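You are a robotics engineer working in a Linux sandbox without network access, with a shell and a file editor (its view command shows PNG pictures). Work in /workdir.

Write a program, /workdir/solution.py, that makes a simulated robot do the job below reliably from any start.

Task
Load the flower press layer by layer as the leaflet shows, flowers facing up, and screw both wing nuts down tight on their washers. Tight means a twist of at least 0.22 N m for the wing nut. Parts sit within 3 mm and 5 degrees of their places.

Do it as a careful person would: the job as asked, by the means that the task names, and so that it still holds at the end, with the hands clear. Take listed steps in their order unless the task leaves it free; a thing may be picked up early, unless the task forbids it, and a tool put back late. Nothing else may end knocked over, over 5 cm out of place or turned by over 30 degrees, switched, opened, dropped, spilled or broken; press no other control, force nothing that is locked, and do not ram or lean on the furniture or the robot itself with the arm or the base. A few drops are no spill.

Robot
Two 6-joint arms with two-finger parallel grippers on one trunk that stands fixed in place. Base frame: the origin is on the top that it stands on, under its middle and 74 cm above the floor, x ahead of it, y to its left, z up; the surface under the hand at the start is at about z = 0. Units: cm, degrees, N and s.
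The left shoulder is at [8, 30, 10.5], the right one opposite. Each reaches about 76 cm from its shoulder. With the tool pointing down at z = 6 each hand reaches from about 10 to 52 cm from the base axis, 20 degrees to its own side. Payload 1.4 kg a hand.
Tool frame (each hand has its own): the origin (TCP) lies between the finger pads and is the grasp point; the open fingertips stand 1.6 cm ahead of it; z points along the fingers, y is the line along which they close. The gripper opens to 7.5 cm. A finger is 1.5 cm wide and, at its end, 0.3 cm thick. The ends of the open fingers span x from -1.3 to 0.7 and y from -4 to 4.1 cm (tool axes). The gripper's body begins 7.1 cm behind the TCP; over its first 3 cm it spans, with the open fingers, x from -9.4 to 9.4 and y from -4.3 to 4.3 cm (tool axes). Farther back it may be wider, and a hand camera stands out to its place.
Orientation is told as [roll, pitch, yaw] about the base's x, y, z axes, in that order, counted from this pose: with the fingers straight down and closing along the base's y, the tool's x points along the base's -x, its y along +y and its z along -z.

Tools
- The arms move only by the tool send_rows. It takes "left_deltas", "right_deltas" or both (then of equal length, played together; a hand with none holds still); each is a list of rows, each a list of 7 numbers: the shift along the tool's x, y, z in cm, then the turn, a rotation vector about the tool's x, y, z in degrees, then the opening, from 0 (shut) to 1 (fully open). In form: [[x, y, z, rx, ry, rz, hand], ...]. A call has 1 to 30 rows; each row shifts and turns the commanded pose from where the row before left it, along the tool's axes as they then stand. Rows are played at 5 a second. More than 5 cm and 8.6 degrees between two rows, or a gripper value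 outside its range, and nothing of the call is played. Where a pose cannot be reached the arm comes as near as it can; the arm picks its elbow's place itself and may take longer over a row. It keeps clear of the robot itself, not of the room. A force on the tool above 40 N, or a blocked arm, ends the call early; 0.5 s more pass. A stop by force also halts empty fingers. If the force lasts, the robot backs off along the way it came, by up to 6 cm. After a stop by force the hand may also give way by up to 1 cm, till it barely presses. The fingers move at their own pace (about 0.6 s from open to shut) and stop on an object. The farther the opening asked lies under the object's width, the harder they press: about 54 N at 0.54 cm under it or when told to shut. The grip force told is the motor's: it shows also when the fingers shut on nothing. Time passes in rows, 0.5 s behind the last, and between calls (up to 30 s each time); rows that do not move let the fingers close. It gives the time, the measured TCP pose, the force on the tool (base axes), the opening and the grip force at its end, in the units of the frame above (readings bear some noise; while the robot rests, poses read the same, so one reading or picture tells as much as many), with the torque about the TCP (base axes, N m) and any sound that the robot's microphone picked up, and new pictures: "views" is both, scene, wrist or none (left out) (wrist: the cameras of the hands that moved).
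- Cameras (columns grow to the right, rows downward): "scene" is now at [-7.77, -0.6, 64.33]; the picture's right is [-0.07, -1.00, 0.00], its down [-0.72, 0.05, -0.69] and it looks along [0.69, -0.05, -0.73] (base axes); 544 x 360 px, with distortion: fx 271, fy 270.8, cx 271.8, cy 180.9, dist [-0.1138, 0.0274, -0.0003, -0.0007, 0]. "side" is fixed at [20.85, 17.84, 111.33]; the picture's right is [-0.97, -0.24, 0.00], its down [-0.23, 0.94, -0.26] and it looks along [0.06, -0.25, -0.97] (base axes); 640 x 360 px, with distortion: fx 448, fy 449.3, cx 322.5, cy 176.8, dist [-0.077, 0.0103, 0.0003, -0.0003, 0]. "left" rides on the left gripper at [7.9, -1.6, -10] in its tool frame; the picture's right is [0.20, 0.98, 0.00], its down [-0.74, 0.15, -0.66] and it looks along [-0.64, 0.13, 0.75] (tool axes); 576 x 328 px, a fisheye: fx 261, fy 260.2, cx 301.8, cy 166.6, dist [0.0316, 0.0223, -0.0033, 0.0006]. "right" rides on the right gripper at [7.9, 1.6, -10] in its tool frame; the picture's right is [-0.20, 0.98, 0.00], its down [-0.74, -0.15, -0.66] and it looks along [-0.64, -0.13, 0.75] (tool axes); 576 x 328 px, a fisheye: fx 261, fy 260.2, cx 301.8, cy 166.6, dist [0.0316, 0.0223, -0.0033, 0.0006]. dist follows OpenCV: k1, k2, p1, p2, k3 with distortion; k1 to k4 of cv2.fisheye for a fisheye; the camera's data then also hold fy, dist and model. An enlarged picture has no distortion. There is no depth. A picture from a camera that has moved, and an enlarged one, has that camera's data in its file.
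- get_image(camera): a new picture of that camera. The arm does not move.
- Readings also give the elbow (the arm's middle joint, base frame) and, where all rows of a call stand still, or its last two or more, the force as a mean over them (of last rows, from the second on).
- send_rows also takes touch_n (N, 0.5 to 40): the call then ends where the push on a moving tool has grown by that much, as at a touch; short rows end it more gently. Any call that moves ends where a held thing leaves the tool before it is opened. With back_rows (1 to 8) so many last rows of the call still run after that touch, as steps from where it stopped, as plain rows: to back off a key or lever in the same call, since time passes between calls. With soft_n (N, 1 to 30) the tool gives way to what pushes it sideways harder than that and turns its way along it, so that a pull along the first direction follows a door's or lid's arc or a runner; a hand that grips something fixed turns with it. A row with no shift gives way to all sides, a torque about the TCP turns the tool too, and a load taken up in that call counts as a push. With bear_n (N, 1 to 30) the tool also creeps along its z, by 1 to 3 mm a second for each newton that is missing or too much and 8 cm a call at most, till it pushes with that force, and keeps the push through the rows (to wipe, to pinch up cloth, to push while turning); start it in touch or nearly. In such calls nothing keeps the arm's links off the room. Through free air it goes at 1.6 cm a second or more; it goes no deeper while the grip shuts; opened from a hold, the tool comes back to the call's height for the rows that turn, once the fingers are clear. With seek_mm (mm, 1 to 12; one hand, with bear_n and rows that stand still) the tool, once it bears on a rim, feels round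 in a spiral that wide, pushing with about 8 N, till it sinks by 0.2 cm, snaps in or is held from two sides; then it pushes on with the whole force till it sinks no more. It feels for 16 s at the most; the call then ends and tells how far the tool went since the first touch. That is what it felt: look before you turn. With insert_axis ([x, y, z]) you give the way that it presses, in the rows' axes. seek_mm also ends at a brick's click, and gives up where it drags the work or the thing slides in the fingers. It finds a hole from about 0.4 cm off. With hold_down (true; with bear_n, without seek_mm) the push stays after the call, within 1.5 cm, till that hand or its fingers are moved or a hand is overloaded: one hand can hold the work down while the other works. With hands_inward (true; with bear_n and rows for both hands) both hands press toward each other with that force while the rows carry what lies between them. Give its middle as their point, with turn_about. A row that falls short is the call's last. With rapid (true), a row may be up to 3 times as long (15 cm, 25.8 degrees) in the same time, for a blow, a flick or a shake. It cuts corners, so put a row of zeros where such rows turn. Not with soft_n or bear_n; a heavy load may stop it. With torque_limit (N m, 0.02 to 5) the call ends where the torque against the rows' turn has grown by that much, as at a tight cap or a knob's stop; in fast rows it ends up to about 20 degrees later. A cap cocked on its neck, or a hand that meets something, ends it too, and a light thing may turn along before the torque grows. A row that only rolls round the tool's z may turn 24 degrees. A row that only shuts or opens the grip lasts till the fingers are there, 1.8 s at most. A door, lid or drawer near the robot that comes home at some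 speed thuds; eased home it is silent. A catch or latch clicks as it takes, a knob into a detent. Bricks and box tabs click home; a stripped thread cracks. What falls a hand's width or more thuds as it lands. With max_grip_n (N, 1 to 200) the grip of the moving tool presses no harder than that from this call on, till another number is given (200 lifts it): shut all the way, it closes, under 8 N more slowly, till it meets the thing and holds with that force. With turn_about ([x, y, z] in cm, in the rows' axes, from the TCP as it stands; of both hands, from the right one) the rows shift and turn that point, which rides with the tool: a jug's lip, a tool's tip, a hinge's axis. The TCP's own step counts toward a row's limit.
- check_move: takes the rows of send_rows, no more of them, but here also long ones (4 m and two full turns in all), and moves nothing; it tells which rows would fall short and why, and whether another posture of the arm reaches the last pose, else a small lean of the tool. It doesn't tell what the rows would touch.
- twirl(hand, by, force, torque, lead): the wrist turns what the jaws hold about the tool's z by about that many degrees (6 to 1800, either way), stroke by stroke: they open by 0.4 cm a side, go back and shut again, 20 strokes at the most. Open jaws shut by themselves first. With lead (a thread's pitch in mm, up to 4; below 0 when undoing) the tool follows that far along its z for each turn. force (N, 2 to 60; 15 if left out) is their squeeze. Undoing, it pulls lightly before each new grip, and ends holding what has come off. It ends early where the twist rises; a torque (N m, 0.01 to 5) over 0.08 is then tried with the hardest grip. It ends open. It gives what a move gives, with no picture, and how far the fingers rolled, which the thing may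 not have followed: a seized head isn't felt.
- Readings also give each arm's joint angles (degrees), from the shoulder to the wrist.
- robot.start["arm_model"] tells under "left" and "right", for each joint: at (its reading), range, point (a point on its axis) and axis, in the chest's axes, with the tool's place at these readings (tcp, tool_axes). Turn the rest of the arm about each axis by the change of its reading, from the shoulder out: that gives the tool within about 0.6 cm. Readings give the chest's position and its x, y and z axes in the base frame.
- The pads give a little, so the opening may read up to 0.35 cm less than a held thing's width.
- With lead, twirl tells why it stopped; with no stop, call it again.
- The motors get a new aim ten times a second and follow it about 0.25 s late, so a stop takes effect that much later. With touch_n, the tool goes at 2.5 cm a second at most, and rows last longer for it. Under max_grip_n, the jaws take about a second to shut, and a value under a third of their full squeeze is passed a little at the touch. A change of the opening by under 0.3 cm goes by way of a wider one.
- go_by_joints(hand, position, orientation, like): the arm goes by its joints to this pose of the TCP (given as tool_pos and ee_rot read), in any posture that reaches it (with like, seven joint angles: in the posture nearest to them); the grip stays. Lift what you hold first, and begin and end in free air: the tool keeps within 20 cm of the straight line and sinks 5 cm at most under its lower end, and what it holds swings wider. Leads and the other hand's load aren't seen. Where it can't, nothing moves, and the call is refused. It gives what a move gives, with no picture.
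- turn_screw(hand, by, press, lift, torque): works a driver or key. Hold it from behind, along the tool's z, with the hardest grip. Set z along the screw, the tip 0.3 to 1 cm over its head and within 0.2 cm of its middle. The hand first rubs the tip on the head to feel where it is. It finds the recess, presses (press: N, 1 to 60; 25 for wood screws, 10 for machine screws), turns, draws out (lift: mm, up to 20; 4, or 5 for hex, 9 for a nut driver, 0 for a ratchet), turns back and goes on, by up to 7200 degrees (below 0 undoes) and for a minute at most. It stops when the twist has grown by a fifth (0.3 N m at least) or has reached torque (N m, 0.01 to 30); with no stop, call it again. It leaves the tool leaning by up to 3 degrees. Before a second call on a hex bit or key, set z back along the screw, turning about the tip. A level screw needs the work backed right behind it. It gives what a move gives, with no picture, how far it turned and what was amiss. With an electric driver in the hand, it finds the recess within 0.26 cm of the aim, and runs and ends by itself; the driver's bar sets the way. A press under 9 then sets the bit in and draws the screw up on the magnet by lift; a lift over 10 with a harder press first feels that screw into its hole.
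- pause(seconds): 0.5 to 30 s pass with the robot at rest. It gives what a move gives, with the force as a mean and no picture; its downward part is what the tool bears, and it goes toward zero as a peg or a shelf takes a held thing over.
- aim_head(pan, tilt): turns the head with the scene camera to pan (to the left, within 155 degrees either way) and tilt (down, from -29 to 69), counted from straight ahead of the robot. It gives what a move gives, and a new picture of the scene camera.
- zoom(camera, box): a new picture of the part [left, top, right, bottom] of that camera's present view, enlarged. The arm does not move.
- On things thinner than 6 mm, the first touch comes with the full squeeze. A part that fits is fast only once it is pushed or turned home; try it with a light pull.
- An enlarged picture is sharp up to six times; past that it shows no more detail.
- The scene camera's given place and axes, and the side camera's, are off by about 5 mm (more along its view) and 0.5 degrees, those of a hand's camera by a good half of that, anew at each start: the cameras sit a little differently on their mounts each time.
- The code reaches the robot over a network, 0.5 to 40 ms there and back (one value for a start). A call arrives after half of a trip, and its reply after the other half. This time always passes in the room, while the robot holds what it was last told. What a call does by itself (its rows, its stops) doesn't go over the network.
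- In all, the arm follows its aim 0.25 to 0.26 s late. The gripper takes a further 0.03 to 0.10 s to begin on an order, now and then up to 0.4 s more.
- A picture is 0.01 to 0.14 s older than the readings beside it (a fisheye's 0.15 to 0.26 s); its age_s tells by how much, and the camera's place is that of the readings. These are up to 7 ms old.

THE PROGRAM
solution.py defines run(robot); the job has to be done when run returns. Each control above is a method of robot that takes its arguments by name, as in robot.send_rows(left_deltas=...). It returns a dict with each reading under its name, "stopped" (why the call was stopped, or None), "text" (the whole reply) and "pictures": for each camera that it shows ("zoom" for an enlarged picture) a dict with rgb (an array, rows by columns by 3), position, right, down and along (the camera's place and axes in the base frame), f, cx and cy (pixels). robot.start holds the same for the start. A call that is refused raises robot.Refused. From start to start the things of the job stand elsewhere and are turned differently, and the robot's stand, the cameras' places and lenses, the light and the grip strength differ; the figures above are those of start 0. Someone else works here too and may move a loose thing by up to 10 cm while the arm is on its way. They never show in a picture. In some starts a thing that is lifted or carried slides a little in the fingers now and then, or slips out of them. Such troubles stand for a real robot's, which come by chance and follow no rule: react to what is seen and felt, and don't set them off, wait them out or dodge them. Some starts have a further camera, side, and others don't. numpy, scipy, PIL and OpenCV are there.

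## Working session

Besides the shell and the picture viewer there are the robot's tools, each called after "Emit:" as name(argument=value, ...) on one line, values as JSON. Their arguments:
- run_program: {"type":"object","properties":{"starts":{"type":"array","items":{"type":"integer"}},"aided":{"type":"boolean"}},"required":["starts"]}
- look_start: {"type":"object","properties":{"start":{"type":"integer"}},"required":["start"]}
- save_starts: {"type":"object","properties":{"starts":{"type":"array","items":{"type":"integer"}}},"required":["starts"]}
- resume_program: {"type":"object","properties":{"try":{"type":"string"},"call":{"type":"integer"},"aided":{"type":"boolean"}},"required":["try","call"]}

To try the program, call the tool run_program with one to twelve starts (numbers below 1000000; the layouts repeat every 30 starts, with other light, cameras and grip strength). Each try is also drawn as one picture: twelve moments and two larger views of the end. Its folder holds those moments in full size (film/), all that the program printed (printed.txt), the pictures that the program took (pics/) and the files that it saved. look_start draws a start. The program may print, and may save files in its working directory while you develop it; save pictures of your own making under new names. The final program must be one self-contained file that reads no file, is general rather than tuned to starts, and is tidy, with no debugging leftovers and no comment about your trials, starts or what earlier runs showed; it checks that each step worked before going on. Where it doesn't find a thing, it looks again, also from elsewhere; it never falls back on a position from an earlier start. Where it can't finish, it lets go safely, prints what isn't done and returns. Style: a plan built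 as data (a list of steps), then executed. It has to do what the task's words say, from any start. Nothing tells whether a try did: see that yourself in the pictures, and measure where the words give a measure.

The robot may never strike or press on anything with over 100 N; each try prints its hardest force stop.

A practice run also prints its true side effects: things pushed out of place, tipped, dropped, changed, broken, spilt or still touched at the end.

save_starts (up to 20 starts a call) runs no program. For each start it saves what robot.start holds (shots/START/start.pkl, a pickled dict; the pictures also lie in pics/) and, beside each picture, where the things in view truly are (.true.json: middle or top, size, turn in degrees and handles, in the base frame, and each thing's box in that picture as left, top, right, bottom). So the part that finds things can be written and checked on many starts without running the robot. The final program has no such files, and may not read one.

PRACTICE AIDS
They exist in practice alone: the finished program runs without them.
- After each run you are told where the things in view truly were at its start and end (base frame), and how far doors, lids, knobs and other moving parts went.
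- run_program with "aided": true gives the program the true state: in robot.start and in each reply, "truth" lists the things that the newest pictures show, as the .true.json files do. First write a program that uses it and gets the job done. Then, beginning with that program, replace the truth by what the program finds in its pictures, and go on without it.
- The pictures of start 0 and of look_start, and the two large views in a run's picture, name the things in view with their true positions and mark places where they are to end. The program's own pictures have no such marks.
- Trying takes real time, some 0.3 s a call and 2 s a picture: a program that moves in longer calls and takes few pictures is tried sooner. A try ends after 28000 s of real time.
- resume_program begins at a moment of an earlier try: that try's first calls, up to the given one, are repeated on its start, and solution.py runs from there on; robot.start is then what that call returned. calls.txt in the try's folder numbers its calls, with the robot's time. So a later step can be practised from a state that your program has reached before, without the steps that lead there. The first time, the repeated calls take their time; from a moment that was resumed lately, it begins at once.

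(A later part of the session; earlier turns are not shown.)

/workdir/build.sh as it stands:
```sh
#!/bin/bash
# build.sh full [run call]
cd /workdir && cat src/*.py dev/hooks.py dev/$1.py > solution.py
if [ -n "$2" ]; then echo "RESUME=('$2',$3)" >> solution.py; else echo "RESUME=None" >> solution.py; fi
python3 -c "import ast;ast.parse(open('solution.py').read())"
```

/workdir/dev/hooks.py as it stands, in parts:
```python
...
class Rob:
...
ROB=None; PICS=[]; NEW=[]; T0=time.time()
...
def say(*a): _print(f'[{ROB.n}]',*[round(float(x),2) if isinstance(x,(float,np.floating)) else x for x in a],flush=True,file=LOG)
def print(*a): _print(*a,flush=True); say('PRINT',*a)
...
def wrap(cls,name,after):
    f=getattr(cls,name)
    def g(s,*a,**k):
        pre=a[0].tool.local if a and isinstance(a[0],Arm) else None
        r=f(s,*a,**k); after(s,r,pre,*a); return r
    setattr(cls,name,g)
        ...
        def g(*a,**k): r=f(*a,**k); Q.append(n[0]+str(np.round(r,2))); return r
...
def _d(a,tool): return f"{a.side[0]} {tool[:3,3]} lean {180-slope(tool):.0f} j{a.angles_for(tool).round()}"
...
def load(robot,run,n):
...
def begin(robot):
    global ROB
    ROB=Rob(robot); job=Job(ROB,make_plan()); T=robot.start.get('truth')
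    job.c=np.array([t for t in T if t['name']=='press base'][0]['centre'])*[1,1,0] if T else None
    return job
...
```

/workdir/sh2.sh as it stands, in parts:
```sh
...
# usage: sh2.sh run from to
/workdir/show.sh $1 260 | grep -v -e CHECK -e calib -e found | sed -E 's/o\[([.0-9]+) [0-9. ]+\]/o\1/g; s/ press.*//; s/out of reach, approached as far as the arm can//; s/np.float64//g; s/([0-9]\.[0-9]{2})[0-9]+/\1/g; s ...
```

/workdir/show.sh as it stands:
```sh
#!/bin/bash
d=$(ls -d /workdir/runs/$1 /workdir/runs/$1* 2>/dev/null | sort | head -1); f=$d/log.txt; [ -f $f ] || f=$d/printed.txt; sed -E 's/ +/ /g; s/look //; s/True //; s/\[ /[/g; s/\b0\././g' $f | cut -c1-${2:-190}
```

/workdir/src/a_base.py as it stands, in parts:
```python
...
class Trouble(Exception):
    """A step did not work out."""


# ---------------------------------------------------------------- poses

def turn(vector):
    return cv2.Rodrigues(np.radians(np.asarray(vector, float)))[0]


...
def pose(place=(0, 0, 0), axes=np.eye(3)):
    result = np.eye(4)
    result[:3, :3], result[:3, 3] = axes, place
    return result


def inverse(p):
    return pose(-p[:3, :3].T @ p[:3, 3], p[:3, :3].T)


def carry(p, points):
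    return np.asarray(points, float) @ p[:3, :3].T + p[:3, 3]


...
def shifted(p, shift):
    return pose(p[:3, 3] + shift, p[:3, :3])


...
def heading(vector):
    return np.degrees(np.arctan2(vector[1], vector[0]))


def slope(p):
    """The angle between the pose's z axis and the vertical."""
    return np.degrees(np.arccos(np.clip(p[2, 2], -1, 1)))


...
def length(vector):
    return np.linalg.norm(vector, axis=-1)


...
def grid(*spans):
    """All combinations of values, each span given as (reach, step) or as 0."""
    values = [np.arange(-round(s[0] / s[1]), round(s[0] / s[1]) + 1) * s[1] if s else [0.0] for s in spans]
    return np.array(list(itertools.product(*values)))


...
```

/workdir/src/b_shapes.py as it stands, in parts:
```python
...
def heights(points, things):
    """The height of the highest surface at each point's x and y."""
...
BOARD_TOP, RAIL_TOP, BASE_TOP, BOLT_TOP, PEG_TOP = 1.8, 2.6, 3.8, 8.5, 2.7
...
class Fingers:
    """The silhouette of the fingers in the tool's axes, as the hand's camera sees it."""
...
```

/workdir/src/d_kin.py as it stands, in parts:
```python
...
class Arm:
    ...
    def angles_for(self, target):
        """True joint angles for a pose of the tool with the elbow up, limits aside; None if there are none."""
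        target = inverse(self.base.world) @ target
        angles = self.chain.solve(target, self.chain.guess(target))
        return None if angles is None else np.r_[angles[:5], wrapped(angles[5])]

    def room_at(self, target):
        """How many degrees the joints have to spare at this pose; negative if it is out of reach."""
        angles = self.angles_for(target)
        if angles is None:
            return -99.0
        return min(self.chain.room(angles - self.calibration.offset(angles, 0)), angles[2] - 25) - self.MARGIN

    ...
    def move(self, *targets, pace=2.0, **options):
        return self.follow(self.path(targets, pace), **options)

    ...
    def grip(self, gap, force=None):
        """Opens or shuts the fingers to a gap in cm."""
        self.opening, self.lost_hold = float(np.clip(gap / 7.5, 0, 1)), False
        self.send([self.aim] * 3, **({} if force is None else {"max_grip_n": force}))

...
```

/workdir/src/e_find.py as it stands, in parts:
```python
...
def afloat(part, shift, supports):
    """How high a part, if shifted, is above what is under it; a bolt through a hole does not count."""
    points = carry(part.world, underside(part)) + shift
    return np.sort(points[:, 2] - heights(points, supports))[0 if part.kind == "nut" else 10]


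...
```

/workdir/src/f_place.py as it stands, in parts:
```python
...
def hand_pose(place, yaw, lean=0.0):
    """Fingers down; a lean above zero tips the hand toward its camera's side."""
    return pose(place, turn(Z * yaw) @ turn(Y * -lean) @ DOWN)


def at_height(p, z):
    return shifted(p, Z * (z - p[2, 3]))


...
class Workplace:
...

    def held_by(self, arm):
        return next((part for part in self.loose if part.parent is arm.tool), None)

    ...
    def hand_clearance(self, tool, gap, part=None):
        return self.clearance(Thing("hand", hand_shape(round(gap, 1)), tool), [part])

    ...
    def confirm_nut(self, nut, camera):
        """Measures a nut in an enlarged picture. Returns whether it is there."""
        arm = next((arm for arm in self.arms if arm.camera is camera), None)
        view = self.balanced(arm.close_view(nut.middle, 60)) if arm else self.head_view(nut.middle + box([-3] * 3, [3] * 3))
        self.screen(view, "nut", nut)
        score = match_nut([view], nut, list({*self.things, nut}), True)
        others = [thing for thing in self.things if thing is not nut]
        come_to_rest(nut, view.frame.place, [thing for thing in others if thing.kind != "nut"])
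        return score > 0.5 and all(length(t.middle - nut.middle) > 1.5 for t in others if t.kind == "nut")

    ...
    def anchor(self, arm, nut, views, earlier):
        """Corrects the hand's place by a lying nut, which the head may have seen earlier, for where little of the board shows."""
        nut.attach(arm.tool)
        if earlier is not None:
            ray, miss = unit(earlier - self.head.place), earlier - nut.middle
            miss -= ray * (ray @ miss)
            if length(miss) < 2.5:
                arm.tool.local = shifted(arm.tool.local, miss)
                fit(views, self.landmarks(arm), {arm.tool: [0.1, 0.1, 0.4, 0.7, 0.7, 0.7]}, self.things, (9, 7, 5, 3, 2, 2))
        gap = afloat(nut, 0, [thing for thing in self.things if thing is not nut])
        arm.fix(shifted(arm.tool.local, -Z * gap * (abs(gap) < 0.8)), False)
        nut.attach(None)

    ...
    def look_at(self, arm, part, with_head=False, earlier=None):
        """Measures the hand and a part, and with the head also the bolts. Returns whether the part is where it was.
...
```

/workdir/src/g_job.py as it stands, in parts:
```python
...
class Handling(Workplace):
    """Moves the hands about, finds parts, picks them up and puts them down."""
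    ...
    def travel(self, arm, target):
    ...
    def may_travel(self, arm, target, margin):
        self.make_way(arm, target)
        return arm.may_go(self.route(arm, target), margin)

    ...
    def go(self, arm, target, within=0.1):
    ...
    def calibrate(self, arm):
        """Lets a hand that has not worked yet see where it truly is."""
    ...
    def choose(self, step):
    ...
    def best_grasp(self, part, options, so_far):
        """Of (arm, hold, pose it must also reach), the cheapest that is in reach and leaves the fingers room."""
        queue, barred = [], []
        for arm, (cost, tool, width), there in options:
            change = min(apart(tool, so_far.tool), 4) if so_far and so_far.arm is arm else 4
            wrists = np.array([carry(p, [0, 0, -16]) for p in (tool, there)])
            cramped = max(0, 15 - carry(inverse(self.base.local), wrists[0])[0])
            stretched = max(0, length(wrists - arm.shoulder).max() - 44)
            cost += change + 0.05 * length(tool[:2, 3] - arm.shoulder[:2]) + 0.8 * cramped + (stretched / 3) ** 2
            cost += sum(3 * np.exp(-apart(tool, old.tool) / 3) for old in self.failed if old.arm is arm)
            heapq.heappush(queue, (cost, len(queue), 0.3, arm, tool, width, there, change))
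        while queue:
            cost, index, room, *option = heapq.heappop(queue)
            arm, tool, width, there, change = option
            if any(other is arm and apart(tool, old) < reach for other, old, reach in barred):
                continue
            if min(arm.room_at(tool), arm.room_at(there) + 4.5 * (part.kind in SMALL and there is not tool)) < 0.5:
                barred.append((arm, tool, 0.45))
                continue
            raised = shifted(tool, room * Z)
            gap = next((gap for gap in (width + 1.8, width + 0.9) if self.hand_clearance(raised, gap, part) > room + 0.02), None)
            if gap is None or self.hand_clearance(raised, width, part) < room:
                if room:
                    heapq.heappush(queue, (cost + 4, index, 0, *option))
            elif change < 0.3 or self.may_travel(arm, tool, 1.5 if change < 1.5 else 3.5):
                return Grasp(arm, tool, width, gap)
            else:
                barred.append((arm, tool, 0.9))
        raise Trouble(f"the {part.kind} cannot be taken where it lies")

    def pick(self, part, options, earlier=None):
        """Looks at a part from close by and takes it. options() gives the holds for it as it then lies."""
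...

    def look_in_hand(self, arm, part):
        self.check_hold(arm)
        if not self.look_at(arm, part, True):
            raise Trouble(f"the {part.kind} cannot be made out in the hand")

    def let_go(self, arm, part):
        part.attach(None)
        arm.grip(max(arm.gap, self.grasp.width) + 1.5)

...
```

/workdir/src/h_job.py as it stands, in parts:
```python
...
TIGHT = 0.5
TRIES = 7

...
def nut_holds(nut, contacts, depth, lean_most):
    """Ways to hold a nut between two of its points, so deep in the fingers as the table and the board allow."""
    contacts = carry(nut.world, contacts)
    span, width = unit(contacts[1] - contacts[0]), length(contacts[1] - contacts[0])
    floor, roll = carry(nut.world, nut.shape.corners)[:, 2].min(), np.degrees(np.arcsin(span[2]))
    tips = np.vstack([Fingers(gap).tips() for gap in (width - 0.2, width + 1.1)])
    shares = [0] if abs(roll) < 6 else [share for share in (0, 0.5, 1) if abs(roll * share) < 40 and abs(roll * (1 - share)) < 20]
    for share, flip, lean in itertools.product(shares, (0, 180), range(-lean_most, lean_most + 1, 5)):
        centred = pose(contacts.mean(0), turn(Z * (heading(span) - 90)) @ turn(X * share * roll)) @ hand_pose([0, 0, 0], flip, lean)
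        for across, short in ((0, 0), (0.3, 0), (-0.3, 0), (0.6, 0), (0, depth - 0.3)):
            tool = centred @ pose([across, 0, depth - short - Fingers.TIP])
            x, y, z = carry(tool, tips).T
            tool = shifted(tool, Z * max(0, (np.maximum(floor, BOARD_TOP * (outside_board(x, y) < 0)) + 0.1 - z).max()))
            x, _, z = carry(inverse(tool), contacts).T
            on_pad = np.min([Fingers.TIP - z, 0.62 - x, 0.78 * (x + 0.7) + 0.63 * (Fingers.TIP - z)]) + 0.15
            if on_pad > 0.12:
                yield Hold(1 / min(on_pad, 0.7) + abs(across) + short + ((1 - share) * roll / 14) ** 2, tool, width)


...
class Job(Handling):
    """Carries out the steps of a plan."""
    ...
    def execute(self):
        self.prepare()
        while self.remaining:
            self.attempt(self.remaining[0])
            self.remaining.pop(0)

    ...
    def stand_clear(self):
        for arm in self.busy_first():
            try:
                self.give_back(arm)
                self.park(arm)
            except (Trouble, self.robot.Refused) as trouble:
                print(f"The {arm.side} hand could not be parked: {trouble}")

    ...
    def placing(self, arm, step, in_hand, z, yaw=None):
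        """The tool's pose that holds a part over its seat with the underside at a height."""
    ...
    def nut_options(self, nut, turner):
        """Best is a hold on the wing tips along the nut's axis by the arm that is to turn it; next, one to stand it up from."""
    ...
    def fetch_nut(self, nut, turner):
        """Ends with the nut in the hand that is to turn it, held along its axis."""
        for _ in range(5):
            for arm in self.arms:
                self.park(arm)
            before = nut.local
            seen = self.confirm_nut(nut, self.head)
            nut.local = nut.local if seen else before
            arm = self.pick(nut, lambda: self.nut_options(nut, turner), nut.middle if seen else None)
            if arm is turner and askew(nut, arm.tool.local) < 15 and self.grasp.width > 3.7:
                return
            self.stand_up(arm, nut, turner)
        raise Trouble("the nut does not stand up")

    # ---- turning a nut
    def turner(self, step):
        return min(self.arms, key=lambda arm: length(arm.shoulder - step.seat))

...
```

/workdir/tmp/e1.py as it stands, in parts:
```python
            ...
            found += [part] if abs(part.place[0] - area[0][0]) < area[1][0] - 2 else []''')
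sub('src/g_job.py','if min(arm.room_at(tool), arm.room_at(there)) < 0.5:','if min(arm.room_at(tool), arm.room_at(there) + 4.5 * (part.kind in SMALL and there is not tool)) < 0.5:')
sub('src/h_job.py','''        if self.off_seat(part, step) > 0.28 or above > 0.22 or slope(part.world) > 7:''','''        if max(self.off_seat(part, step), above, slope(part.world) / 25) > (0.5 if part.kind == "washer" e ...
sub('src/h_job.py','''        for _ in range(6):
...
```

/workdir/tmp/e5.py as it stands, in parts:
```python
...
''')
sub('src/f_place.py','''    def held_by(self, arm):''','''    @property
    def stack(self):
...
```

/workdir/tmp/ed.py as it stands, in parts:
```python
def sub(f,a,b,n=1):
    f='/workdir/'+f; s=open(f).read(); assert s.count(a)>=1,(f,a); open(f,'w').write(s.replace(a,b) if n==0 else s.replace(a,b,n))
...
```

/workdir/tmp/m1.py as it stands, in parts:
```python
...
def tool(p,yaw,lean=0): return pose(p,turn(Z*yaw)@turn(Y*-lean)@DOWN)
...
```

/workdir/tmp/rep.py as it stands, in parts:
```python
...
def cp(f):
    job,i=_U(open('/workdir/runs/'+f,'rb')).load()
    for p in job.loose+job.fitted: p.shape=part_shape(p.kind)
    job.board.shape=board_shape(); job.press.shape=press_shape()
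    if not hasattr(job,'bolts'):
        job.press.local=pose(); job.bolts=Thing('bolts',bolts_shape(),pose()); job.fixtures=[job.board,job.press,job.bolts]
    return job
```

```bash
cd /workdir/tmp; cat > e2.py <<'E'
from ed import *
sub('src/a_base.py','''    """A step did not work out."""
''','''    """A step did not work out."""


class Cramped(Trouble):
    """There is no way to take a part where it lies."""
''')
sub('src/g_job.py','raise Trouble(f"the {part.kind} cannot be taken where it lies")','raise Cramped(f"the {part.kind} cannot be taken where it lies")')
sub('src/g_job.py','elif change < 0.3 or self.may_travel(arm, tool, 1.5 if change < 1.5 else 3.5):','elif change < 0.3 or self.may_travel(arm, tool, 0.7 if change < 0.7 else 3.5):')
sub('src/g_job.py','''    def look_in_hand(self''','''    def plan_push(self, part):
        """An arm, and the first and last pose of its shut fingers, to push a part to open, level ground."""
        corners = carry(part.world, part.shape.corners)
        floor, options = corners[:, 2].min(), []
        for direction in range(0, 360, 30):
            way = turn(Z * direction)[:, 0]
            goal = part.middle + 2.5 * way
            level = np.mean(np.abs(heights(goal + grid((3, 0.5), (3, 0.5), 0), self.things_but(part)) - floor) < 0.4)
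            for z, yaw, arm in itertools.product(np.arange(floor + 0.25, corners[:, 2].max() - 0.2, 0.2), (90, -90, 180), self.arms):
                met = corners[corners[:, 2] > z + 0.15]
                first = met[met @ way < (met @ way).min() + 0.3].mean(0)
                ends = [at_height(hand_pose(first + run * way, direction + yaw), z + Fingers.TIP) for run in (-1.6, 2.5)]
                cost = z - 10 * level + 0.1 * abs(goal[0] + 12) + 0.03 * length(goal - arm.shoulder) + length(np.cross(first - goal, way)[2:])
                options.append((cost, len(options), arm, ends))
        for _, _, arm, (start, end) in sorted(options):
            if (all(self.hand_clearance(shifted(start, share * (end - start)[:3, 3]), 0, part if share else None) > 0.12
                    for share in (0, 0.33, 0.67, 1))
                    and all(arm.room_at(p) > 1 and self.may_travel(arm, p, 2) for p in (end, start))):
                return arm, start, end
        raise Trouble(f"the {part.kind} can neither be taken nor pushed free")

    def push_free(self, part):
        arm, start, end = self.plan_push(part)
        self.calibrate(arm)
        arm.opening = 0.5
        self.go(arm, shifted(start, 2.5 * Z), 0.3)
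        self.look_at(arm, part)
        arm.grip(0, 5)
        for target in (start, end, shifted(end, 2.5 * Z)):
            arm.move(target, pace=0.5, free=False)
        arm.grip(4)

    def look_in_hand(self''')
sub('src/f_place.py','''    def held_by(self, arm):''','''    def things_but(self, part):
        return [thing for thing in self.things if thing is not part]

    def held_by(self, arm):''')
sub('src/f_place.py','others = [thing for thing in self.things if thing is not nut]','others = self.things_but(nut)')
sub('src/f_place.py','gap = afloat(nut, 0, [thing for thing in self.things if thing is not nut])','gap = afloat(nut, 0, self.things_but(nut))')
sub('src/h_job.py','abs(roll * (1 - share)) < 20]','abs(roll * (1 - share)) < 28]')
sub('src/h_job.py','''            arm = self.pick(nut, lambda: self.nut_options(nut, turner), nut.middle if seen else None)
''','''            try:
                arm = self.pick(nut, lambda: self.nut_options(nut, turner), nut.middle if seen else None)
            except Cramped:
                self.push_free(nut)
                raise
''')
sub('src/h_job.py','TRIES = 7','TRIES = 9')
E
python3 e2.py; cat > n2.py <<'E'
exec(open('/workdir/tmp/g1.py').read())
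run='033_start19'
job=cp(f'{run}/cp644.pkl'); n=job.loose[0]; job.may_travel=lambda a,t,m: a.angles_for(t)[2]<158
for w in pickle.load(open('n19.pkl','rb')):
    n.local=w; t=time.time(); a,s,e=job.plan_push(n); print(n.middle,a.side,s[:3,3],e[:3,3],heading(s[:3,1])-90,a.angles_for(e),time.time()-t)
    t=time.time()
    try: g=job.best_grasp(n,job.nut_options(n,job.arms[1]),None); print('  grasp',g.arm.side,g.tool[:3,3],180-slope(g.tool),g.width,g.gap,g.arm.angles_for(g.tool),time.time()-t)
    except Trouble as e: print(e)
E
python3 n2.py; cat ../dev/e15.py
```

```text
[-20.33  -4.59   1.22] right [-17.83  -2.94   3.57] [-21.38  -4.99   3.57] -59.999999999999986 [ 31.05 -26.71 145.32  61.38  90.    91.37] 0.6300888061523438
  grasp right [-20.9   -4.99   1.71] 5.0 3.3146654009124137 5.114665400912414 [  65.57  -33.5   153.88   57.19   94.37 -119.04] 0.650559663772583
[-20.49  -2.89   1.1 ] right [-18.08  -0.81   3.55] [-21.63  -2.86   3.55] -59.999999999999986 [ 38.25 -23.88 143.86  60.02  90.    98.56] 0.6646497249603271
the nut cannot be taken where it lies
import re
def run(robot):
    job=begin(robot); job.base.local=pose(); a=job.arms[0]; a.take(a.reply); shown=0
    for (x,y) in ((15,16),(13,14),(14,9),(13,3),(14,-5),(13,20)):
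      out=''
      for yaw in range(-180,180,30):
        t=hand_pose([x,y,2],yaw); g=a.angles_for(t)
        if g is None or a.room_at(t)<0: continue
        path=[g]+[g+m*e for m in (3,6) for e in np.vstack([np.eye(6),-np.eye(6)])]
        poses=[a.commanded]+[a.chain.forward(q) for q in path]
        rows=[[*map(float,s[:3,3]),*map(float,turn_of(s[:3,:3])),0.7] for s in (inverse(p)@q for p,q in zip(poses,poses[1:]))]
        try: tx=robot.check_move(left_deltas=rows)['text']
        except robot.Refused as e: out+=f' {yaw}:refused'; continue
        if 'meet' in tx and shown<3: say(tx[:700]); shown+=1
        out+=f"\n   {yaw} j{g.round()} "+','.join(re.findall(r'rows? ([0-9, to-]+): the arm would meet',tx))
      say(x,y,out)
```

```bash
cd /workdir; cat > dev/nuts.py <<'E'
wrap(Handling,'plan_push',lambda s,r,pre,p: say('push',p.middle,slope(p.world),_d(r[0],r[1]),r[2][:3,3]))
FORCE=[0]
_bg=Handling.best_grasp
def _bg2(s,part,*a):
    if FORCE[0] and slope(part.world)>20: FORCE[0]-=1; raise Cramped('forced')
    return _bg(s,part,*a)
Handling.best_grasp=_bg2
def demo(self,step):
    arm,nut=self.turner(step),self.choose(step)
    self.fetch_nut(nut,arm); self.travel(arm,shifted(arm.tool.local,3*Z)); self.look_in_hand(arm,nut); print('FETCHED',ROB.n)
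    rest=pose([7,arm.sign*8,BOARD_TOP],turn(Z*heading(self.placing(arm,step,nut.local,5)[:3,:3]@nut.local[:3,0])))
    self.travel(arm,shifted(rest,3*Z)@inverse(nut.local)); arm.move(rest@inverse(nut.local),pace=.4,free=False); self.let_go(arm,nut); arm.move(shifted(arm.tool.local,4*Z))
    self.loose.remove(nut); self.wanted.remove('nut'); self.fitted.append(nut)
Job.demo=demo
def run(robot):
    job=begin(robot); job.remaining=[s._replace(action='demo') for s in job.remaining if s.action=='screw_on'][::-1]
    FORCE[0]=int(round(robot.start['pictures']['scene']['position'][0]*100))%2; print('force',FORCE)
    try:
        job.execute(); print('DONE',ROB.n,round(time.time()-T0))
    except (Trouble, robot.Refused) as trouble:
        print(f"Stopped: {trouble}. Not done:", len(job.remaining))
    except Exception: print(traceback.format_exc())
    finally:
        job.stand_clear()
E
./build.sh nuts
```

```text
(no output)
```

Emit:
run_program(starts=[19,49,79,109,139,169], aided=true)

```text
start 19: the program ran to its end; ended at 536 s after 297 calls; force stops 1, the hardest at 40 N; side effects: press base tipped; picture: runs/034_start19/film.png
truly, at the start (base frame, cm): press card middle [30.7, 12.5, 2.8], turned -90.0 degrees; yellow flower sheet middle [38.9, -38.5, 2.8], turned -90.0 degrees; white blotter middle [38.9, 12.5, 2.8], turned -90.0 degrees; press card middle [22.5, -38.5, 2.8], turned -90.0 degrees; blue flower sheet middle [22.5, 12.5, 2.8], turned -90.0 degrees; white blotter middle [47.1, 12.5, 2.8], turned -90.0 degrees; press plate middle [30.7, -38.5, 3.2], turned -90.0 degrees; press washer middle [26.5, -10.0, 2.9], turned -90.0 degrees; press washer middle [26.5, -16.0, 2.9], turned -90.0 degrees; wing nut middle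 [21.3, -2.6, 2.9], turned 73.0 degrees; wing nut middle [17.3, -17.6, 1.2], turned -115.0 degrees; press base middle [37.5, -13.0, 5.1], turned -90.0 degrees; drawing board middle [34.5, -13.0, 1.5], turned -90.0 degrees; yellow painting shirt middle [62.1, -28.9, 3.8], its own corners (two of the hem, then the upper outer ends) [[64.4, -25.9, 0.5], [63.4, -31.7, 0.5], [65.3, -38.4, 0.5], [57.8, -23.9, 0.5]], the middle of its top edge [61.7, -32.4, 6.4], 18% lying open; washing basket middle [62.7, -30.0, 3.0], turned -90.0 degrees; flower press leaflet middle [63.0, 17.0, 13.3], turned -90.0 degrees
truly, at the end (base frame, cm): press card middle [30.7, 12.5, 2.8], turned -90.0 degrees; yellow flower sheet middle [38.9, -38.5, 2.8], turned -90.0 degrees; white blotter middle [38.9, 12.5, 2.8], turned -90.0 degrees; press card middle [22.5, -38.5, 2.8], turned -90.0 degrees; blue flower sheet middle [22.5, 12.5, 2.8], turned -90.0 degrees; white blotter middle [47.1, 12.5, 2.8], turned -90.0 degrees; press plate middle [30.7, -38.5, 3.2], turned -90.0 degrees; press washer middle [26.7, -9.4, 2.8], turned -80.0 degrees; press washer middle [26.5, -16.0, 2.9], turned -90.0 degrees; wing nut middle [45.8, -23.0, 2.4], turned 18.0 degrees; wing nut middle [44.5, -20.6, 2.9], turned 16.0 degrees; flower press leaflet middle [63.0, 17.0, 13.3], turned -90.0 degrees; washing basket middle [62.7, -59.0, 3.0], turned -90.0 degrees; blue painting shirt middle [63.3, -60.1, 3.8], its own corners (two of the hem, then the upper outer ends) [[61.0, -63.1, 0.5], [62.0, -57.3, 0.5], [60.1, -50.6, 0.5], [67.6, -65.1, 0.5]], the middle of its top edge [63.7, -56.6, 6.4], 17% lying open; yellow painting shirt middle [62.1, -28.9, 3.8], its own corners (two of the hem, then the upper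 outer ends) [[64.4, -25.9, 0.5], [63.4, -31.7, 0.5], [65.3, -38.4, 0.5], [57.8, -23.9, 0.5]], the middle of its top edge [61.7, -32.4, 6.4], 18% lying open; washing basket middle [62.7, -30.0, 3.0], turned -90.0 degrees
force [0]
demo nut: the nut is no longer held as it was
demo nut: the nut cannot be taken where it lies
demo nut: the nut cannot be taken where it lies
demo nut: the nut cannot be taken where it lies
demo nut: the right arm did not get through
demo nut: the nut is not where it was
FETCHED 267
FETCHED 290
DONE 294 839

start 49: the program ran to its end; ended at 254 s after 150 calls; force stops 0; side effects: none; picture: runs/034_start49/film.png
truly, at the start (base frame, cm): press card middle [30.7, 12.5, 2.8], turned -90.0 degrees; yellow flower sheet middle [38.9, -38.5, 2.8], turned -90.0 degrees; white blotter middle [38.9, 12.5, 2.8], turned -90.0 degrees; press card middle [22.5, -38.5, 2.8], turned -90.0 degrees; blue flower sheet middle [22.5, 12.5, 2.8], turned -90.0 degrees; white blotter middle [47.1, 12.5, 2.8], turned -90.0 degrees; press plate middle [30.7, -38.5, 3.2], turned -90.0 degrees; press washer middle [26.5, -10.0, 2.9], turned -90.0 degrees; press washer middle [26.5, -16.0, 2.9], turned -90.0 degrees; wing nut middle [21.3, -2.6, 2.9], turned 73.0 degrees; wing nut middle [17.3, -17.6, 1.2], turned -115.0 degrees; press base middle [37.5, -13.0, 5.1], turned -90.0 degrees; drawing board middle [34.5, -13.0, 1.5], turned -90.0 degrees; yellow painting shirt middle [62.1, -28.9, 3.8], its own corners (two of the hem, then the upper outer ends) [[64.4, -25.9, 0.5], [63.4, -31.7, 0.5], [65.3, -38.4, 0.5], [57.8, -23.9, 0.5]], the middle of its top edge [61.7, -32.4, 6.4], 18% lying open; washing basket middle [62.7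, -30.0, 3.0], turned -90.0 degrees; flower press leaflet middle [63.0, 17.0, 13.3], turned -90.0 degrees
truly, at the end (base frame, cm): press card middle [30.7, 12.5, 2.8], turned -90.0 degrees; yellow flower sheet middle [38.9, -38.5, 2.8], turned -90.0 degrees; white blotter middle [38.9, 12.5, 2.8], turned -90.0 degrees; press card middle [22.5, -38.5, 2.8], turned -90.0 degrees; blue flower sheet middle [22.5, 12.5, 2.8], turned -90.0 degrees; white blotter middle [47.1, 12.5, 2.8], turned -90.0 degrees; press plate middle [30.7, -38.5, 3.2], turned -90.0 degrees; press washer middle [26.5, -10.0, 2.9], turned -90.0 degrees; press washer middle [26.5, -16.0, 2.9], turned -90.0 degrees; wing nut middle [44.5, -21.2, 4.0], turned 40.0 degrees; wing nut middle [44.7, -20.9, 2.9], turned 16.0 degrees; flower press leaflet middle [63.0, 17.0, 13.3], turned -90.0 degrees; washing basket middle [62.7, -59.0, 3.0], turned -90.0 degrees; blue painting shirt middle [63.3, -60.1, 3.8], its own corners (two of the hem, then the upper outer ends) [[61.0, -63.1, 0.5], [62.0, -57.3, 0.5], [60.1, -50.6, 0.5], [67.6, -65.1, 0.5]], the middle of its top edge [63.7, -56.6, 6.4], 17% lying open; yellow painting shirt middle [62.1, -28.9, 3.8], its own corners (two of the hem, then the upper outer ends) [[64.4, -25.9, 0.5], [63.4, -31.7, 0.5], [65.3, -38.4, 0.5], [57.8, -23.9, 0.5]], the middle of its top edge [61.7, -32.4, 6.4], 18% lying open; washing basket middle [62.7, -30.0, 3.0], turned -90.0 degrees
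force [0]
demo nut: the nut is no longer held as it was
FETCHED 121
FETCHED 143
DONE 147 399

start 79: the program ran to its end; ended at 359 s after 222 calls; force stops 0; side effects: none; picture: runs/034_start79/film.png
truly, at the start (base frame, cm): press card middle [30.7, 12.5, 2.8], turned -90.0 degrees; yellow flower sheet middle [38.9, -38.5, 2.8], turned -90.0 degrees; white blotter middle [38.9, 12.5, 2.8], turned -90.0 degrees; press card middle [22.5, -38.5, 2.8], turned -90.0 degrees; blue flower sheet middle [22.5, 12.5, 2.8], turned -90.0 degrees; white blotter middle [47.1, 12.5, 2.8], turned -90.0 degrees; press plate middle [30.7, -38.5, 3.2], turned -90.0 degrees; press washer middle [26.5, -10.0, 2.9], turned -90.0 degrees; press washer middle [26.5, -16.0, 2.9], turned -90.0 degrees; wing nut middle [21.3, -2.6, 2.9], turned 73.0 degrees; wing nut middle [17.3, -17.6, 1.2], turned -115.0 degrees; press base middle [37.5, -13.0, 5.1], turned -90.0 degrees; drawing board middle [34.5, -13.0, 1.5], turned -90.0 degrees; yellow painting shirt middle [62.1, -28.9, 3.8], its own corners (two of the hem, then the upper outer ends) [[64.4, -25.9, 0.5], [63.4, -31.7, 0.5], [65.3, -38.4, 0.5], [57.8, -23.9, 0.5]], the middle of its top edge [61.7, -32.4, 6.4], 18% lying open; washing basket middle [62.7, -30.0, 3.0], turned -90.0 degrees; flower press leaflet middle [63.0, 17.0, 13.3], turned -90.0 degrees
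truly, at the end (base frame, cm): press card middle [30.7, 12.5, 2.8], turned -90.0 degrees; yellow flower sheet middle [38.9, -38.5, 2.8], turned -90.0 degrees; white blotter middle [38.9, 12.5, 2.8], turned -90.0 degrees; press card middle [22.5, -38.6, 2.8], turned -91.0 degrees; blue flower sheet middle [22.5, 12.5, 2.8], turned -90.0 degrees; white blotter middle [47.1, 12.5, 2.8], turned -90.0 degrees; press plate middle [30.7, -38.5, 3.2], turned -90.0 degrees; press washer middle [26.5, -10.0, 2.9], turned -90.0 degrees; press washer middle [26.5, -16.0, 2.9], turned -90.0 degrees; wing nut middle [45.2, -20.8, 4.0], turned 37.0 degrees; wing nut middle [45.0, -21.0, 2.9], turned -170.0 degrees; flower press leaflet middle [63.0, 17.0, 13.3], turned -90.0 degrees; washing basket middle [62.7, -59.0, 3.0], turned -90.0 degrees; blue painting shirt middle [63.3, -60.1, 3.8], its own corners (two of the hem, then the upper outer ends) [[61.0, -63.1, 0.5], [62.0, -57.3, 0.5], [60.1, -50.6, 0.5], [67.6, -65.1, 0.5]], the middle of its top edge [63.7, -56.6, 6.4], 17% lying open; yellow painting shirt middle [62.1, -28.9, 3.8], its own corners (two of the hem, then the upper outer ends) [[64.4, -25.9, 0.5], [63.4, -31.7, 0.5], [65.3, -38.4, 0.5], [57.8, -23.9, 0.5]], the middle of its top edge [61.7, -32.4, 6.4], 18% lying open; washing basket middle [62.7, -30.0, 3.0], turned -90.0 degrees
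force [0]
demo nut: the nut is no longer held as it was
demo nut: the nut is no longer held as it was
FETCHED 193
FETCHED 215
DONE 219 569

start 109: the program ran to its end; ended at 156 s after 78 calls; force stops 0; side effects: none; picture: runs/034_start109/film.png
truly, at the start (base frame, cm): press card middle [30.7, 12.5, 2.8], turned -90.0 degrees; yellow flower sheet middle [38.9, -38.5, 2.8], turned -90.0 degrees; white blotter middle [38.9, 12.5, 2.8], turned -90.0 degrees; press card middle [22.5, -38.5, 2.8], turned -90.0 degrees; blue flower sheet middle [22.5, 12.5, 2.8], turned -90.0 degrees; white blotter middle [47.1, 12.5, 2.8], turned -90.0 degrees; press plate middle [30.7, -38.5, 3.2], turned -90.0 degrees; press washer middle [26.5, -10.0, 2.9], turned -90.0 degrees; press washer middle [26.5, -16.0, 2.9], turned -90.0 degrees; wing nut middle [21.3, -2.6, 2.9], turned 73.0 degrees; wing nut middle [17.3, -17.6, 1.2], turned -115.0 degrees; press base middle [37.5, -13.0, 5.1], turned -90.0 degrees; drawing board middle [34.5, -13.0, 1.5], turned -90.0 degrees; yellow painting shirt middle [62.1, -28.9, 3.8], its own corners (two of the hem, then the upper outer ends) [[64.4, -25.9, 0.5], [63.4, -31.7, 0.5], [65.3, -38.4, 0.5], [57.8, -23.9, 0.5]], the middle of its top edge [61.7, -32.4, 6.4], 18% lying open; washing basket middle [62.7, -30.0, 3.0], turned -90.0 degrees; flower press leaflet middle [63.0, 17.0, 13.3], turned -90.0 degrees
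truly, at the end (base frame, cm): press card middle [30.7, 12.5, 2.8], turned -90.0 degrees; yellow flower sheet middle [38.9, -38.5, 2.8], turned -90.0 degrees; white blotter middle [38.9, 12.5, 2.8], turned -90.0 degrees; press card middle [22.5, -38.5, 2.8], turned -90.0 degrees; blue flower sheet middle [22.5, 12.5, 2.8], turned -90.0 degrees; white blotter middle [47.1, 12.5, 2.8], turned -90.0 degrees; press plate middle [30.7, -38.5, 3.2], turned -90.0 degrees; press washer middle [26.5, -10.0, 2.9], turned -90.0 degrees; press washer middle [26.5, -16.0, 2.9], turned -90.0 degrees; wing nut middle [45.7, -23.6, 2.4], turned 22.0 degrees; wing nut middle [44.4, -20.9, 2.9], turned 19.0 degrees; blue painting shirt middle [63.3, -60.1, 3.8], its own corners (two of the hem, then the upper outer ends) [[61.0, -63.1, 0.5], [62.0, -57.3, 0.5], [60.1, -50.6, 0.5], [67.6, -65.1, 0.5]], the middle of its top edge [63.7, -56.6, 6.4], 17% lying open; washing basket middle [62.7, -59.0, 3.0], turned -90.0 degrees; flower press leaflet middle [63.0, 17.0, 13.3], turned -90.0 degrees; yellow painting shirt middle [62.1, -28.9, 3.8], its own corners (two of the hem, then the upper outer ends) [[64.4, -25.9, 0.5], [63.4, -31.7, 0.5], [65.3, -38.4, 0.5], [57.8, -23.9, 0.5]], the middle of its top edge [61.7, -32.4, 6.4], 18% lying open; washing basket middle [62.7, -30.0, 3.0], turned -90.0 degrees
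force [1]
demo nut: forced
FETCHED 48
FETCHED 71
DONE 75 238

start 139: the program ran to its end; ended at 154 s after 80 calls; force stops 0; side effects: none; picture: runs/034_start139/film.png
truly, at the start (base frame, cm): press card middle [30.7, 12.5, 2.8], turned -90.0 degrees; yellow flower sheet middle [38.9, -38.5, 2.8], turned -90.0 degrees; white blotter middle [38.9, 12.5, 2.8], turned -90.0 degrees; press card middle [22.5, -38.5, 2.8], turned -90.0 degrees; blue flower sheet middle [22.5, 12.5, 2.8], turned -90.0 degrees; white blotter middle [47.1, 12.5, 2.8], turned -90.0 degrees; press plate middle [30.7, -38.5, 3.2], turned -90.0 degrees; press washer middle [26.5, -10.0, 2.9], turned -90.0 degrees; press washer middle [26.5, -16.0, 2.9], turned -90.0 degrees; wing nut middle [21.3, -2.6, 2.9], turned 73.0 degrees; wing nut middle [17.3, -17.6, 1.2], turned -115.0 degrees; press base middle [37.5, -13.0, 5.1], turned -90.0 degrees; drawing board middle [34.5, -13.0, 1.5], turned -90.0 degrees; yellow painting shirt middle [62.1, -28.9, 3.8], its own corners (two of the hem, then the upper outer ends) [[64.4, -25.9, 0.5], [63.4, -31.7, 0.5], [65.3, -38.4, 0.5], [57.8, -23.9, 0.5]], the middle of its top edge [61.7, -32.4, 6.4], 18% lying open; washing basket middle [62.7, -30.0, 3.0], turned -90.0 degrees; flower press leaflet middle [63.0, 17.0, 13.3], turned -90.0 degrees
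truly, at the end (base frame, cm): press card middle [30.7, 12.5, 2.8], turned -90.0 degrees; yellow flower sheet middle [38.9, -38.5, 2.8], turned -90.0 degrees; white blotter middle [38.9, 12.5, 2.8], turned -90.0 degrees; press card middle [22.5, -38.5, 2.8], turned -90.0 degrees; blue flower sheet middle [22.5, 12.5, 2.8], turned -90.0 degrees; white blotter middle [47.1, 12.5, 2.8], turned -90.0 degrees; press plate middle [30.7, -38.5, 3.2], turned -90.0 degrees; press washer middle [26.5, -10.0, 2.9], turned -90.0 degrees; press washer middle [26.5, -16.0, 2.9], turned -90.0 degrees; wing nut middle [44.5, -21.1, 4.0], turned 40.0 degrees; wing nut middle [44.8, -20.9, 2.9], turned 18.0 degrees; flower press leaflet middle [63.0, 17.0, 13.3], turned -90.0 degrees; washing basket middle [62.7, -59.0, 3.0], turned -90.0 degrees; blue painting shirt middle [63.3, -60.1, 3.8], its own corners (two of the hem, then the upper outer ends) [[61.0, -63.1, 0.5], [62.0, -57.3, 0.5], [60.1, -50.6, 0.5], [67.6, -65.1, 0.5]], the middle of its top edge [63.7, -56.6, 6.4], 17% lying open; yellow painting shirt middle [62.1, -28.9, 3.8], its own corners (two of the hem, then the upper outer ends) [[64.4, -25.9, 0.5], [63.4, -31.7, 0.5], [65.3, -38.4, 0.5], [57.8, -23.9, 0.5]], the middle of its top edge [61.7, -32.4, 6.4], 18% lying open; washing basket middle [62.7, -30.0, 3.0], turned -90.0 degrees
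force [1]
demo nut: forced
FETCHED 48
FETCHED 73
DONE 77 234

start 169: the program ran to its end; ended at 223 s after 146 calls; force stops 0; side effects: none; picture: runs/034_start169/film.png
truly, at the start (base frame, cm): press card middle [30.7, 12.5, 2.8], turned -90.0 degrees; yellow flower sheet middle [38.9, -38.5, 2.8], turned -90.0 degrees; white blotter middle [38.9, 12.5, 2.8], turned -90.0 degrees; press card middle [22.5, -38.5, 2.8], turned -90.0 degrees; blue flower sheet middle [22.5, 12.5, 2.8], turned -90.0 degrees; white blotter middle [47.1, 12.5, 2.8], turned -90.0 degrees; press plate middle [30.7, -38.5, 3.2], turned -90.0 degrees; press washer middle [26.5, -10.0, 2.9], turned -90.0 degrees; press washer middle [26.5, -16.0, 2.9], turned -90.0 degrees; wing nut middle [21.3, -2.6, 2.9], turned 73.0 degrees; wing nut middle [17.3, -17.6, 1.2], turned -115.0 degrees; press base middle [37.5, -13.0, 5.1], turned -90.0 degrees; drawing board middle [34.5, -13.0, 1.5], turned -90.0 degrees; yellow painting shirt middle [62.1, -28.9, 3.8], its own corners (two of the hem, then the upper outer ends) [[64.4, -25.9, 0.5], [63.4, -31.7, 0.5], [65.3, -38.4, 0.5], [57.8, -23.9, 0.5]], the middle of its top edge [61.7, -32.4, 6.4], 18% lying open; washing basket middle [62.7, -30.0, 3.0], turned -90.0 degrees; flower press leaflet middle [63.0, 17.0, 13.3], turned -90.0 degrees
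truly, at the end (base frame, cm): press card middle [30.7, 12.5, 2.8], turned -90.0 degrees; yellow flower sheet middle [38.9, -38.5, 2.8], turned -90.0 degrees; white blotter middle [38.9, 12.5, 2.8], turned -90.0 degrees; press card middle [22.5, -38.5, 2.8], turned -90.0 degrees; blue flower sheet middle [22.5, 12.5, 2.8], turned -90.0 degrees; white blotter middle [47.1, 12.5, 2.8], turned -90.0 degrees; press plate middle [30.7, -38.5, 3.2], turned -90.0 degrees; press washer middle [26.5, -10.0, 2.9], turned -90.0 degrees; press washer middle [26.5, -16.0, 2.9], turned -90.0 degrees; wing nut middle [44.7, -20.9, 4.0], turned 39.0 degrees; wing nut middle [44.6, -21.5, 2.9], turned 16.0 degrees; washing basket middle [62.7, -59.0, 3.0], turned -90.0 degrees; flower press leaflet middle [63.0, 17.0, 13.3], turned -90.0 degrees; blue painting shirt middle [63.3, -60.1, 3.8], its own corners (two of the hem, then the upper outer ends) [[61.0, -63.1, 0.5], [62.0, -57.3, 0.5], [60.1, -50.6, 0.5], [67.6, -65.1, 0.5]], the middle of its top edge [63.7, -56.6, 6.4], 17% lying open; yellow painting shirt middle [62.1, -28.9, 3.8], its own corners (two of the hem, then the upper outer ends) [[64.4, -25.9, 0.5], [63.4, -31.7, 0.5], [65.3, -38.4, 0.5], [57.8, -23.9, 0.5]], the middle of its top edge [61.7, -32.4, 6.4], 18% lying open; washing basket middle [62.7, -30.0, 3.0], turned -90.0 degrees
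force [0]
demo nut: the nut is no longer held as it was
FETCHED 115
FETCHED 139
DONE 143 337
```

```bash
cd /workdir; ./show.sh 034_start19 230 | grep -v -e CHECK -e calib | sed -E 's/o\[([.0-9]+) [0-9. ]+\]/o\1/g; s/ press.*//; s/out of reach, approached as far as the arm can//; s/np.float64//g; s/([0-9]\.[0-9]{2})[0-9]+/\1/g; s/ \]/]/g' | awk '/barred/{n++; next} {if(n) print "   (barred x" n ")"; n=0; print}' | cut -c1-200 | sed -n 2,95p
```

```text
[10] found p0.97 p0.99 p0.98 p0.93 p0.93 p0.81 p0.92 p1.0 p0.96 m0.84 m0.89 blot[1.41 25.52 2.6]0 blot[9.64 25.52 2.6]0 blue[-15. 25.51 2.6]0 card[-6.76 25.47 2.6]0 card[-15.01 -25.63 2.6]0 plat[-6.83
   (barred x1)
[13] grasp r [-20.71 -5.06 3.01] lean 36 j[2. -43. 161. 43. 58. 32.] w 3.94 gap 4.84 askew 54.24 t 29
[19] r nut o.7 o.7 m0.87 tool [-.21 -.24 -.35 -.14 -.39 -.11] part [-20.98 -3.81 .61] tilt 60.4 bolt err [-.16 .08 -.06]
   (barred x2)
[27] r nut o.71 o.71 m0.84 tool [-.03 .02 -.13 -.04 .1 -.25] part [-21.03 -3.8 .56] tilt 60.41 bolt err [-.22 .09 -.11]
[28] grasp r [-20.79 -4.9 2.92] lean 31 j[6. -38. 159. 44. 62. 38.] w 3.94 gap 4.84 askew 49.77 t 81
[30] STOPPED send_rows stopped in row 1 (right hand): the held thing left the tool; the commanded pose is now the measured one
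[30] grip (0, 30) 1.13 28.1
[30] PRINT demo nut: the nut is no longer held as it was
[31] grip ((5.44),) 5.45 .0
[40] found p0.97 p0.97 p0.98 p0.95 p0.91 p0.83 p0.9 p1.0 p1.0 m0.84 m0.89 blot[1.4 25.54 2.6]0 blot[9.63 25.54 2.6]0 blue[-15. 25.52 2.6]0 card[-6.77 25.49 2.6]0 card[-15.03 -25.61 2.6]0 plat[-6.84 -2
   (barred x7)
[52] push [-20.33 -3.54 1.08] .3 r [-20.79 -6.95 3.] lean 0 j[31. -17. 141. 56. 90. 32.] [-20.79 -2.85 3.]
[56] r nut o.65 o.64 m0.88 tool [.02 -.25 -.29 -.47 -.26 .01] part [-20.28 -3.49 .] tilt .33 bolt err [.02 . -.02]
[57] grip (0, 5) .0 38.8
[61] grip (4,) 4.0 .1
[61] PRINT demo nut: the nut cannot be taken where it lies
[68] found p0.97 p0.97 p0.99 p0.95 p0.92 p0.83 p0.9 p1.0 p1.0 m0.89 m0.77 blot[1.4 25.53 2.6]0 blot[9.63 25.54 2.6]0 blue[-15. 25.52 2.6]0 card[-6.77 25.49 2.6]0 card[-15.02 -25.61 2.6]0 plat[-6.85 -2
   (barred x7)
[86] push [-20.31 -.83 1.08] .38 r [-20.78 -4.23 2.8] lean 0 j[62. -29. 148. 60. 90. -118.] [-20.78 -.13 2.8]
[91] r nut o.54 o.85 m0.64 m0.64 tool [.06 -.48 .01 -.53 .48 .15] part [-20.51 -.69 .06] tilt 5.57 bolt err [-.21 .13 .04]
[92] grip (0, 5) .0 33.3
[96] grip (4,) 4.0 .0
[96] PRINT demo nut: the nut cannot be taken where it lies
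[104] found p0.97 p0.97 p0.99 p0.95 p0.93 p0.82 p0.9 p1.0 p1.0 m0.89 m0.73 blot[1.4 25.53 2.6]0 blot[9.63 25.54 2.6]0 blue[-15. 25.52 2.6]0 card[-6.77 25.49 2.6]0 card[-15.02 -25.61 2.6]0 plat[-6.85 -
   (barred x2)
[111] push [-20.31 1.76 1.08] .51 r [-20.83 -1.71 2.2] lean 0 j[66. -22. 146. 56. 90. -114.] [-20.83 2.39 2.2]
[116] r nut o.46 o.91 m0.52 m0.58 tool [-.01 -.55 .4 -.59 .52 .1] part [-20.76 2.08 .09] tilt 7.6 bolt err [-.41 .28 .06]
[117] grip (0, 5) .0 .0
[121] grip (4,) 4.0 .0
[121] PRINT demo nut: the nut cannot be taken where it lies
[129] found p0.97 p0.97 p0.99 p0.94 p0.93 p0.81 p0.9 p1.0 p1.0 m0.72 m0.89 blot[1.4 25.53 2.6]0 blot[9.63 25.54 2.6]0 blue[-15. 25.52 2.6]0 card[-6.77 25.49 2.6]0 card[-15.02 -25.61 2.6]0 plat[-6.84 -
[131] grasp r [-22.21 4.73 2.24] lean 14 j[63. 15. 115. 63. 97. 43.] w 1.6 gap 3.4 askew 90.0 t 326
[136] r nut o.74 o.75 m0.8 tool [-.27 -.21 -.29 -.41 -.71 .02] part [-21.7 3.88 .75] tilt 89.95 bolt err [.03 .05 .05]
[137] grasp r [-22.59 4.34 1.85] lean 0 j[60. 3. 127. 50. 90. 34.] w 1.6 gap 3.4 askew 89.95 t 343
[141] r nut o.74 o.74 m0.78 tool [-.12 -.16 .02 -.42 .1 .09] part [-21.7 3.91 .75] tilt 89.77 bolt err [.05 .09 .05]
[143] grip (0, 30) 1.4 29.7
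[147] r nut o.81 m0.52 m0.68 o.78 tool [-.04 .07 .01 .1 -.02 -.04] part [-19.95 4.58 1.98] tilt 106.96 bolt [20.13 -6.52] err [1.6 .29 -2.03]
[148] rest [-7. -6. 2.81] 107.25 r [-7.55 -8.46 5.67] lean 0 j[27. . 120. 60. 90. -72.]
[153] r nut o.84 m0.64 m0.59 o.63 tool [-.09 -.04 .06 -.09 -.25 .09] part [-7.03 -6.42 6.39] tilt 119.41 bolt [7.08 -2.11] err [.46 1.33 -1.74]
[159] r nut o.78 m0.36 m0.57 o.59 tool [.16 -.11 .09 -.12 -.52 .06] part [-7.61 -8.14 5.42] tilt 131.41 bolt [7.66 -3.08] err [.21 .48 -.7]
[163] STOPPED send_rows stopped in row 22 (right hand): the force on the tool passed its limit at 40 N (the readings are from after the stop); the commanded pose is now the measured one
[164] grip ((3.10),) 3.08 .1
[170] grasp r [-7.94 -7.22 3.57] lean 35 j[16. -22. 147. 22. 78. -17.] w 3.94 gap 5.74 askew 77.23 t 463
[174] r nut o.58 o.58 m0.85 tool [-.15 .22 -.09 .42 .06 .39] part [-6.3 -6.17 2.9] tilt 116.1 bolt err [-. -. .02]
[179] r nut o.39 o.39 m0.88 tool [.1 -.02 -.01 -.01 .06 .06] part [-6.31 -6.17 2.9] tilt 116.29 bolt err [-.01 -.01 .02]
[181] grip (0, 30) 3.86 30.5
[185] r nut o.5 o.5 m0.86 o.52 tool [-.06 .04 .06 .08 -.06 -.05] part [-6.39 -6.18 6.29] tilt 116.5 bolt [6.49 -2.21] err [.01 -.01 .01]
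[186] rest [-7. . 2.54] 80.26 r [-7.81 -.46 3.9] lean 0 j[33. 15. 107. 58. 90. 3.]
[187] PRINT demo nut: the right arm did not get through
[192] grip ((5.44),) 5.45 .1
[199] found p0.98 p0.97 p0.99 p0.95 p0.93 p0.82 p0.91 p1.0 p0.46 p0.51 p0.58 p0.39 p0.44 p0.55 p0.48 p0.6 p0.31 m0.79 m0.89 blot[1.4 25.53 2.6]0 blot[9.63 25.54 2.6]0 blue[-15.01 25.53 2.6]0 card[-6.7
[201] grasp r [-8.03 -7.41 3.54] lean 40 j[15. -27. 152. 17. 78. -15.] w 3.94 gap 5.74 askew 74.23 t 582
[205] r nut o.47 o.46 m0.83 tool [.04 -.01 -.03 .14 .11 .15] part [-6.31 -6.3 2.88] tilt 115.5 bolt err [.08 .06 .02]
[209] r nut o.39 o.39 m0.88 tool [.05 -.03 -.07 -.1 .02 .13] part [-6.48 -6.36 2.89] tilt 116.11 bolt err [-.08 -.01 .02]
[212] grip (0, 30) 3.86 29.9
[216] r nut o.46 o.46 m0.85 o.5 tool [-.05 .08 .07 .15 -.02 -.13] part [-6.44 -6.48 5.96] tilt 115.09 bolt [6.49 -2.54] err [-.04 -.04 .01]
   (barred x3)
[220] rest [-15.5 -6. 2.11] 24.0 r [-15.96 -5.71 3.79] lean 50 j[83. 8. 145. 54. 135. -54.]
[226] r nut o.65 o.66 m0.91 o.7 tool [.07 -.31 -.25 .55 -.55 -.04] part [-15.45 -5.98 4.87] tilt 23.67 bolt [15.51 -3.63] err [-.09 -.02 .06]
[231] r nut o.62 o.62 m0.9 o.68 tool [.06 -.03 -.02 .1 -.01 .06] part [-15.52 -6.18 3.06] tilt 23.84 bolt [15.56 -5.44] err [-.05 -.01 .04]
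[233] grip ((5.44),) 5.43 .1
[238] grasp r [-15.66 -5.98 4.06] lean 0 j[46. -20. 140. 60. 90. -106.] w 3.94 gap 5.74 askew .83 t 699
[243] r nut False o.68 o.68 m0.44 m0.44 tool [.03 -.17 .09 -.21 .05 .08] part [-15.65 -5.95 1.81] tilt .83 bolt err [-.56 5.03 -.01]
[243] PRINT demo nut: the nut is not where it was
[250] found p0.98 p0.97 p0.99 p0.95 p0.93 p0.82 p0.9 p1.0 p0.48 p0.57 p0.42 p0.49 p0.44 p0.4 p0.48 p0.58 p0.34 m0.89 m0.9 blot[1.4 25.53 2.6]0 blot[9.63 25.54 2.6]0 blue[-15.01 25.52 2.6]0 card[-6.77 
[252] grasp r [-15.19 -11.02 4.05] lean 0 j[8. -12. 135. 57. 90. 41.] w 3.94 gap 5.74 askew .38 t 746
[256] r nut o.66 o.66 m0.88 tool [.13 .16 -.04 .16 -.29 .03] part [-15.09 -10.99 1.8] tilt .18 bolt err [.01 .02 -.02]
[261] r nut o.63 o.63 m0.91 tool [.09 -.05 -. -.02 -.07 -.04] part [-15.07 -11.01 1.8] tilt .3 bolt err [.03 -. -.02]
[263] grip (0, 30) 3.86 29.3
[267] r nut o.62 o.62 m0.9 o.6 tool [.03 -.06 -.02 -.11 -.1 -.22] part [-15.13 -10.96 4.92] tilt .88 bolt [15.56 -3.58] err [-.04 .04 .09]
[267] PRINT FETCHED 267
[271] grip ((5.44),) 5.47 .1
[275] grasp r [-16.27 10.36 4.05] lean 0 j[68. 9. 114. 57. 90. -95.] w 3.94 gap 5.74 askew .25 t 804
[280] r nut o.88 m0.87 tool [-.3 -.21 -.28 -.6 .3 .11] part [-16.23 10.33 1.8] tilt .09 bolt err [-.03 -.07 -.02]
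[284] r nut o.89 m0.89 tool [.04 .01 -.01 -.04 -.14 -.06] part [-16.23 10.34 1.8] tilt .12 bolt err [-.03 -.07 -.02]
[286] grip (0, 30) 3.86 28.9
[290] r nut o.9 m0.9 o.83 tool [-.04 -.01 .1 -.01 .28 .1] part [-16.08 10.5 4.94] tilt .63 bolt [16.4 -3.56] err [.03 -.09 .22]
[290] PRINT FETCHED 290
[293] grip ((5.44),) 5.45 .1
[294] PRINT DONE 294 839
```

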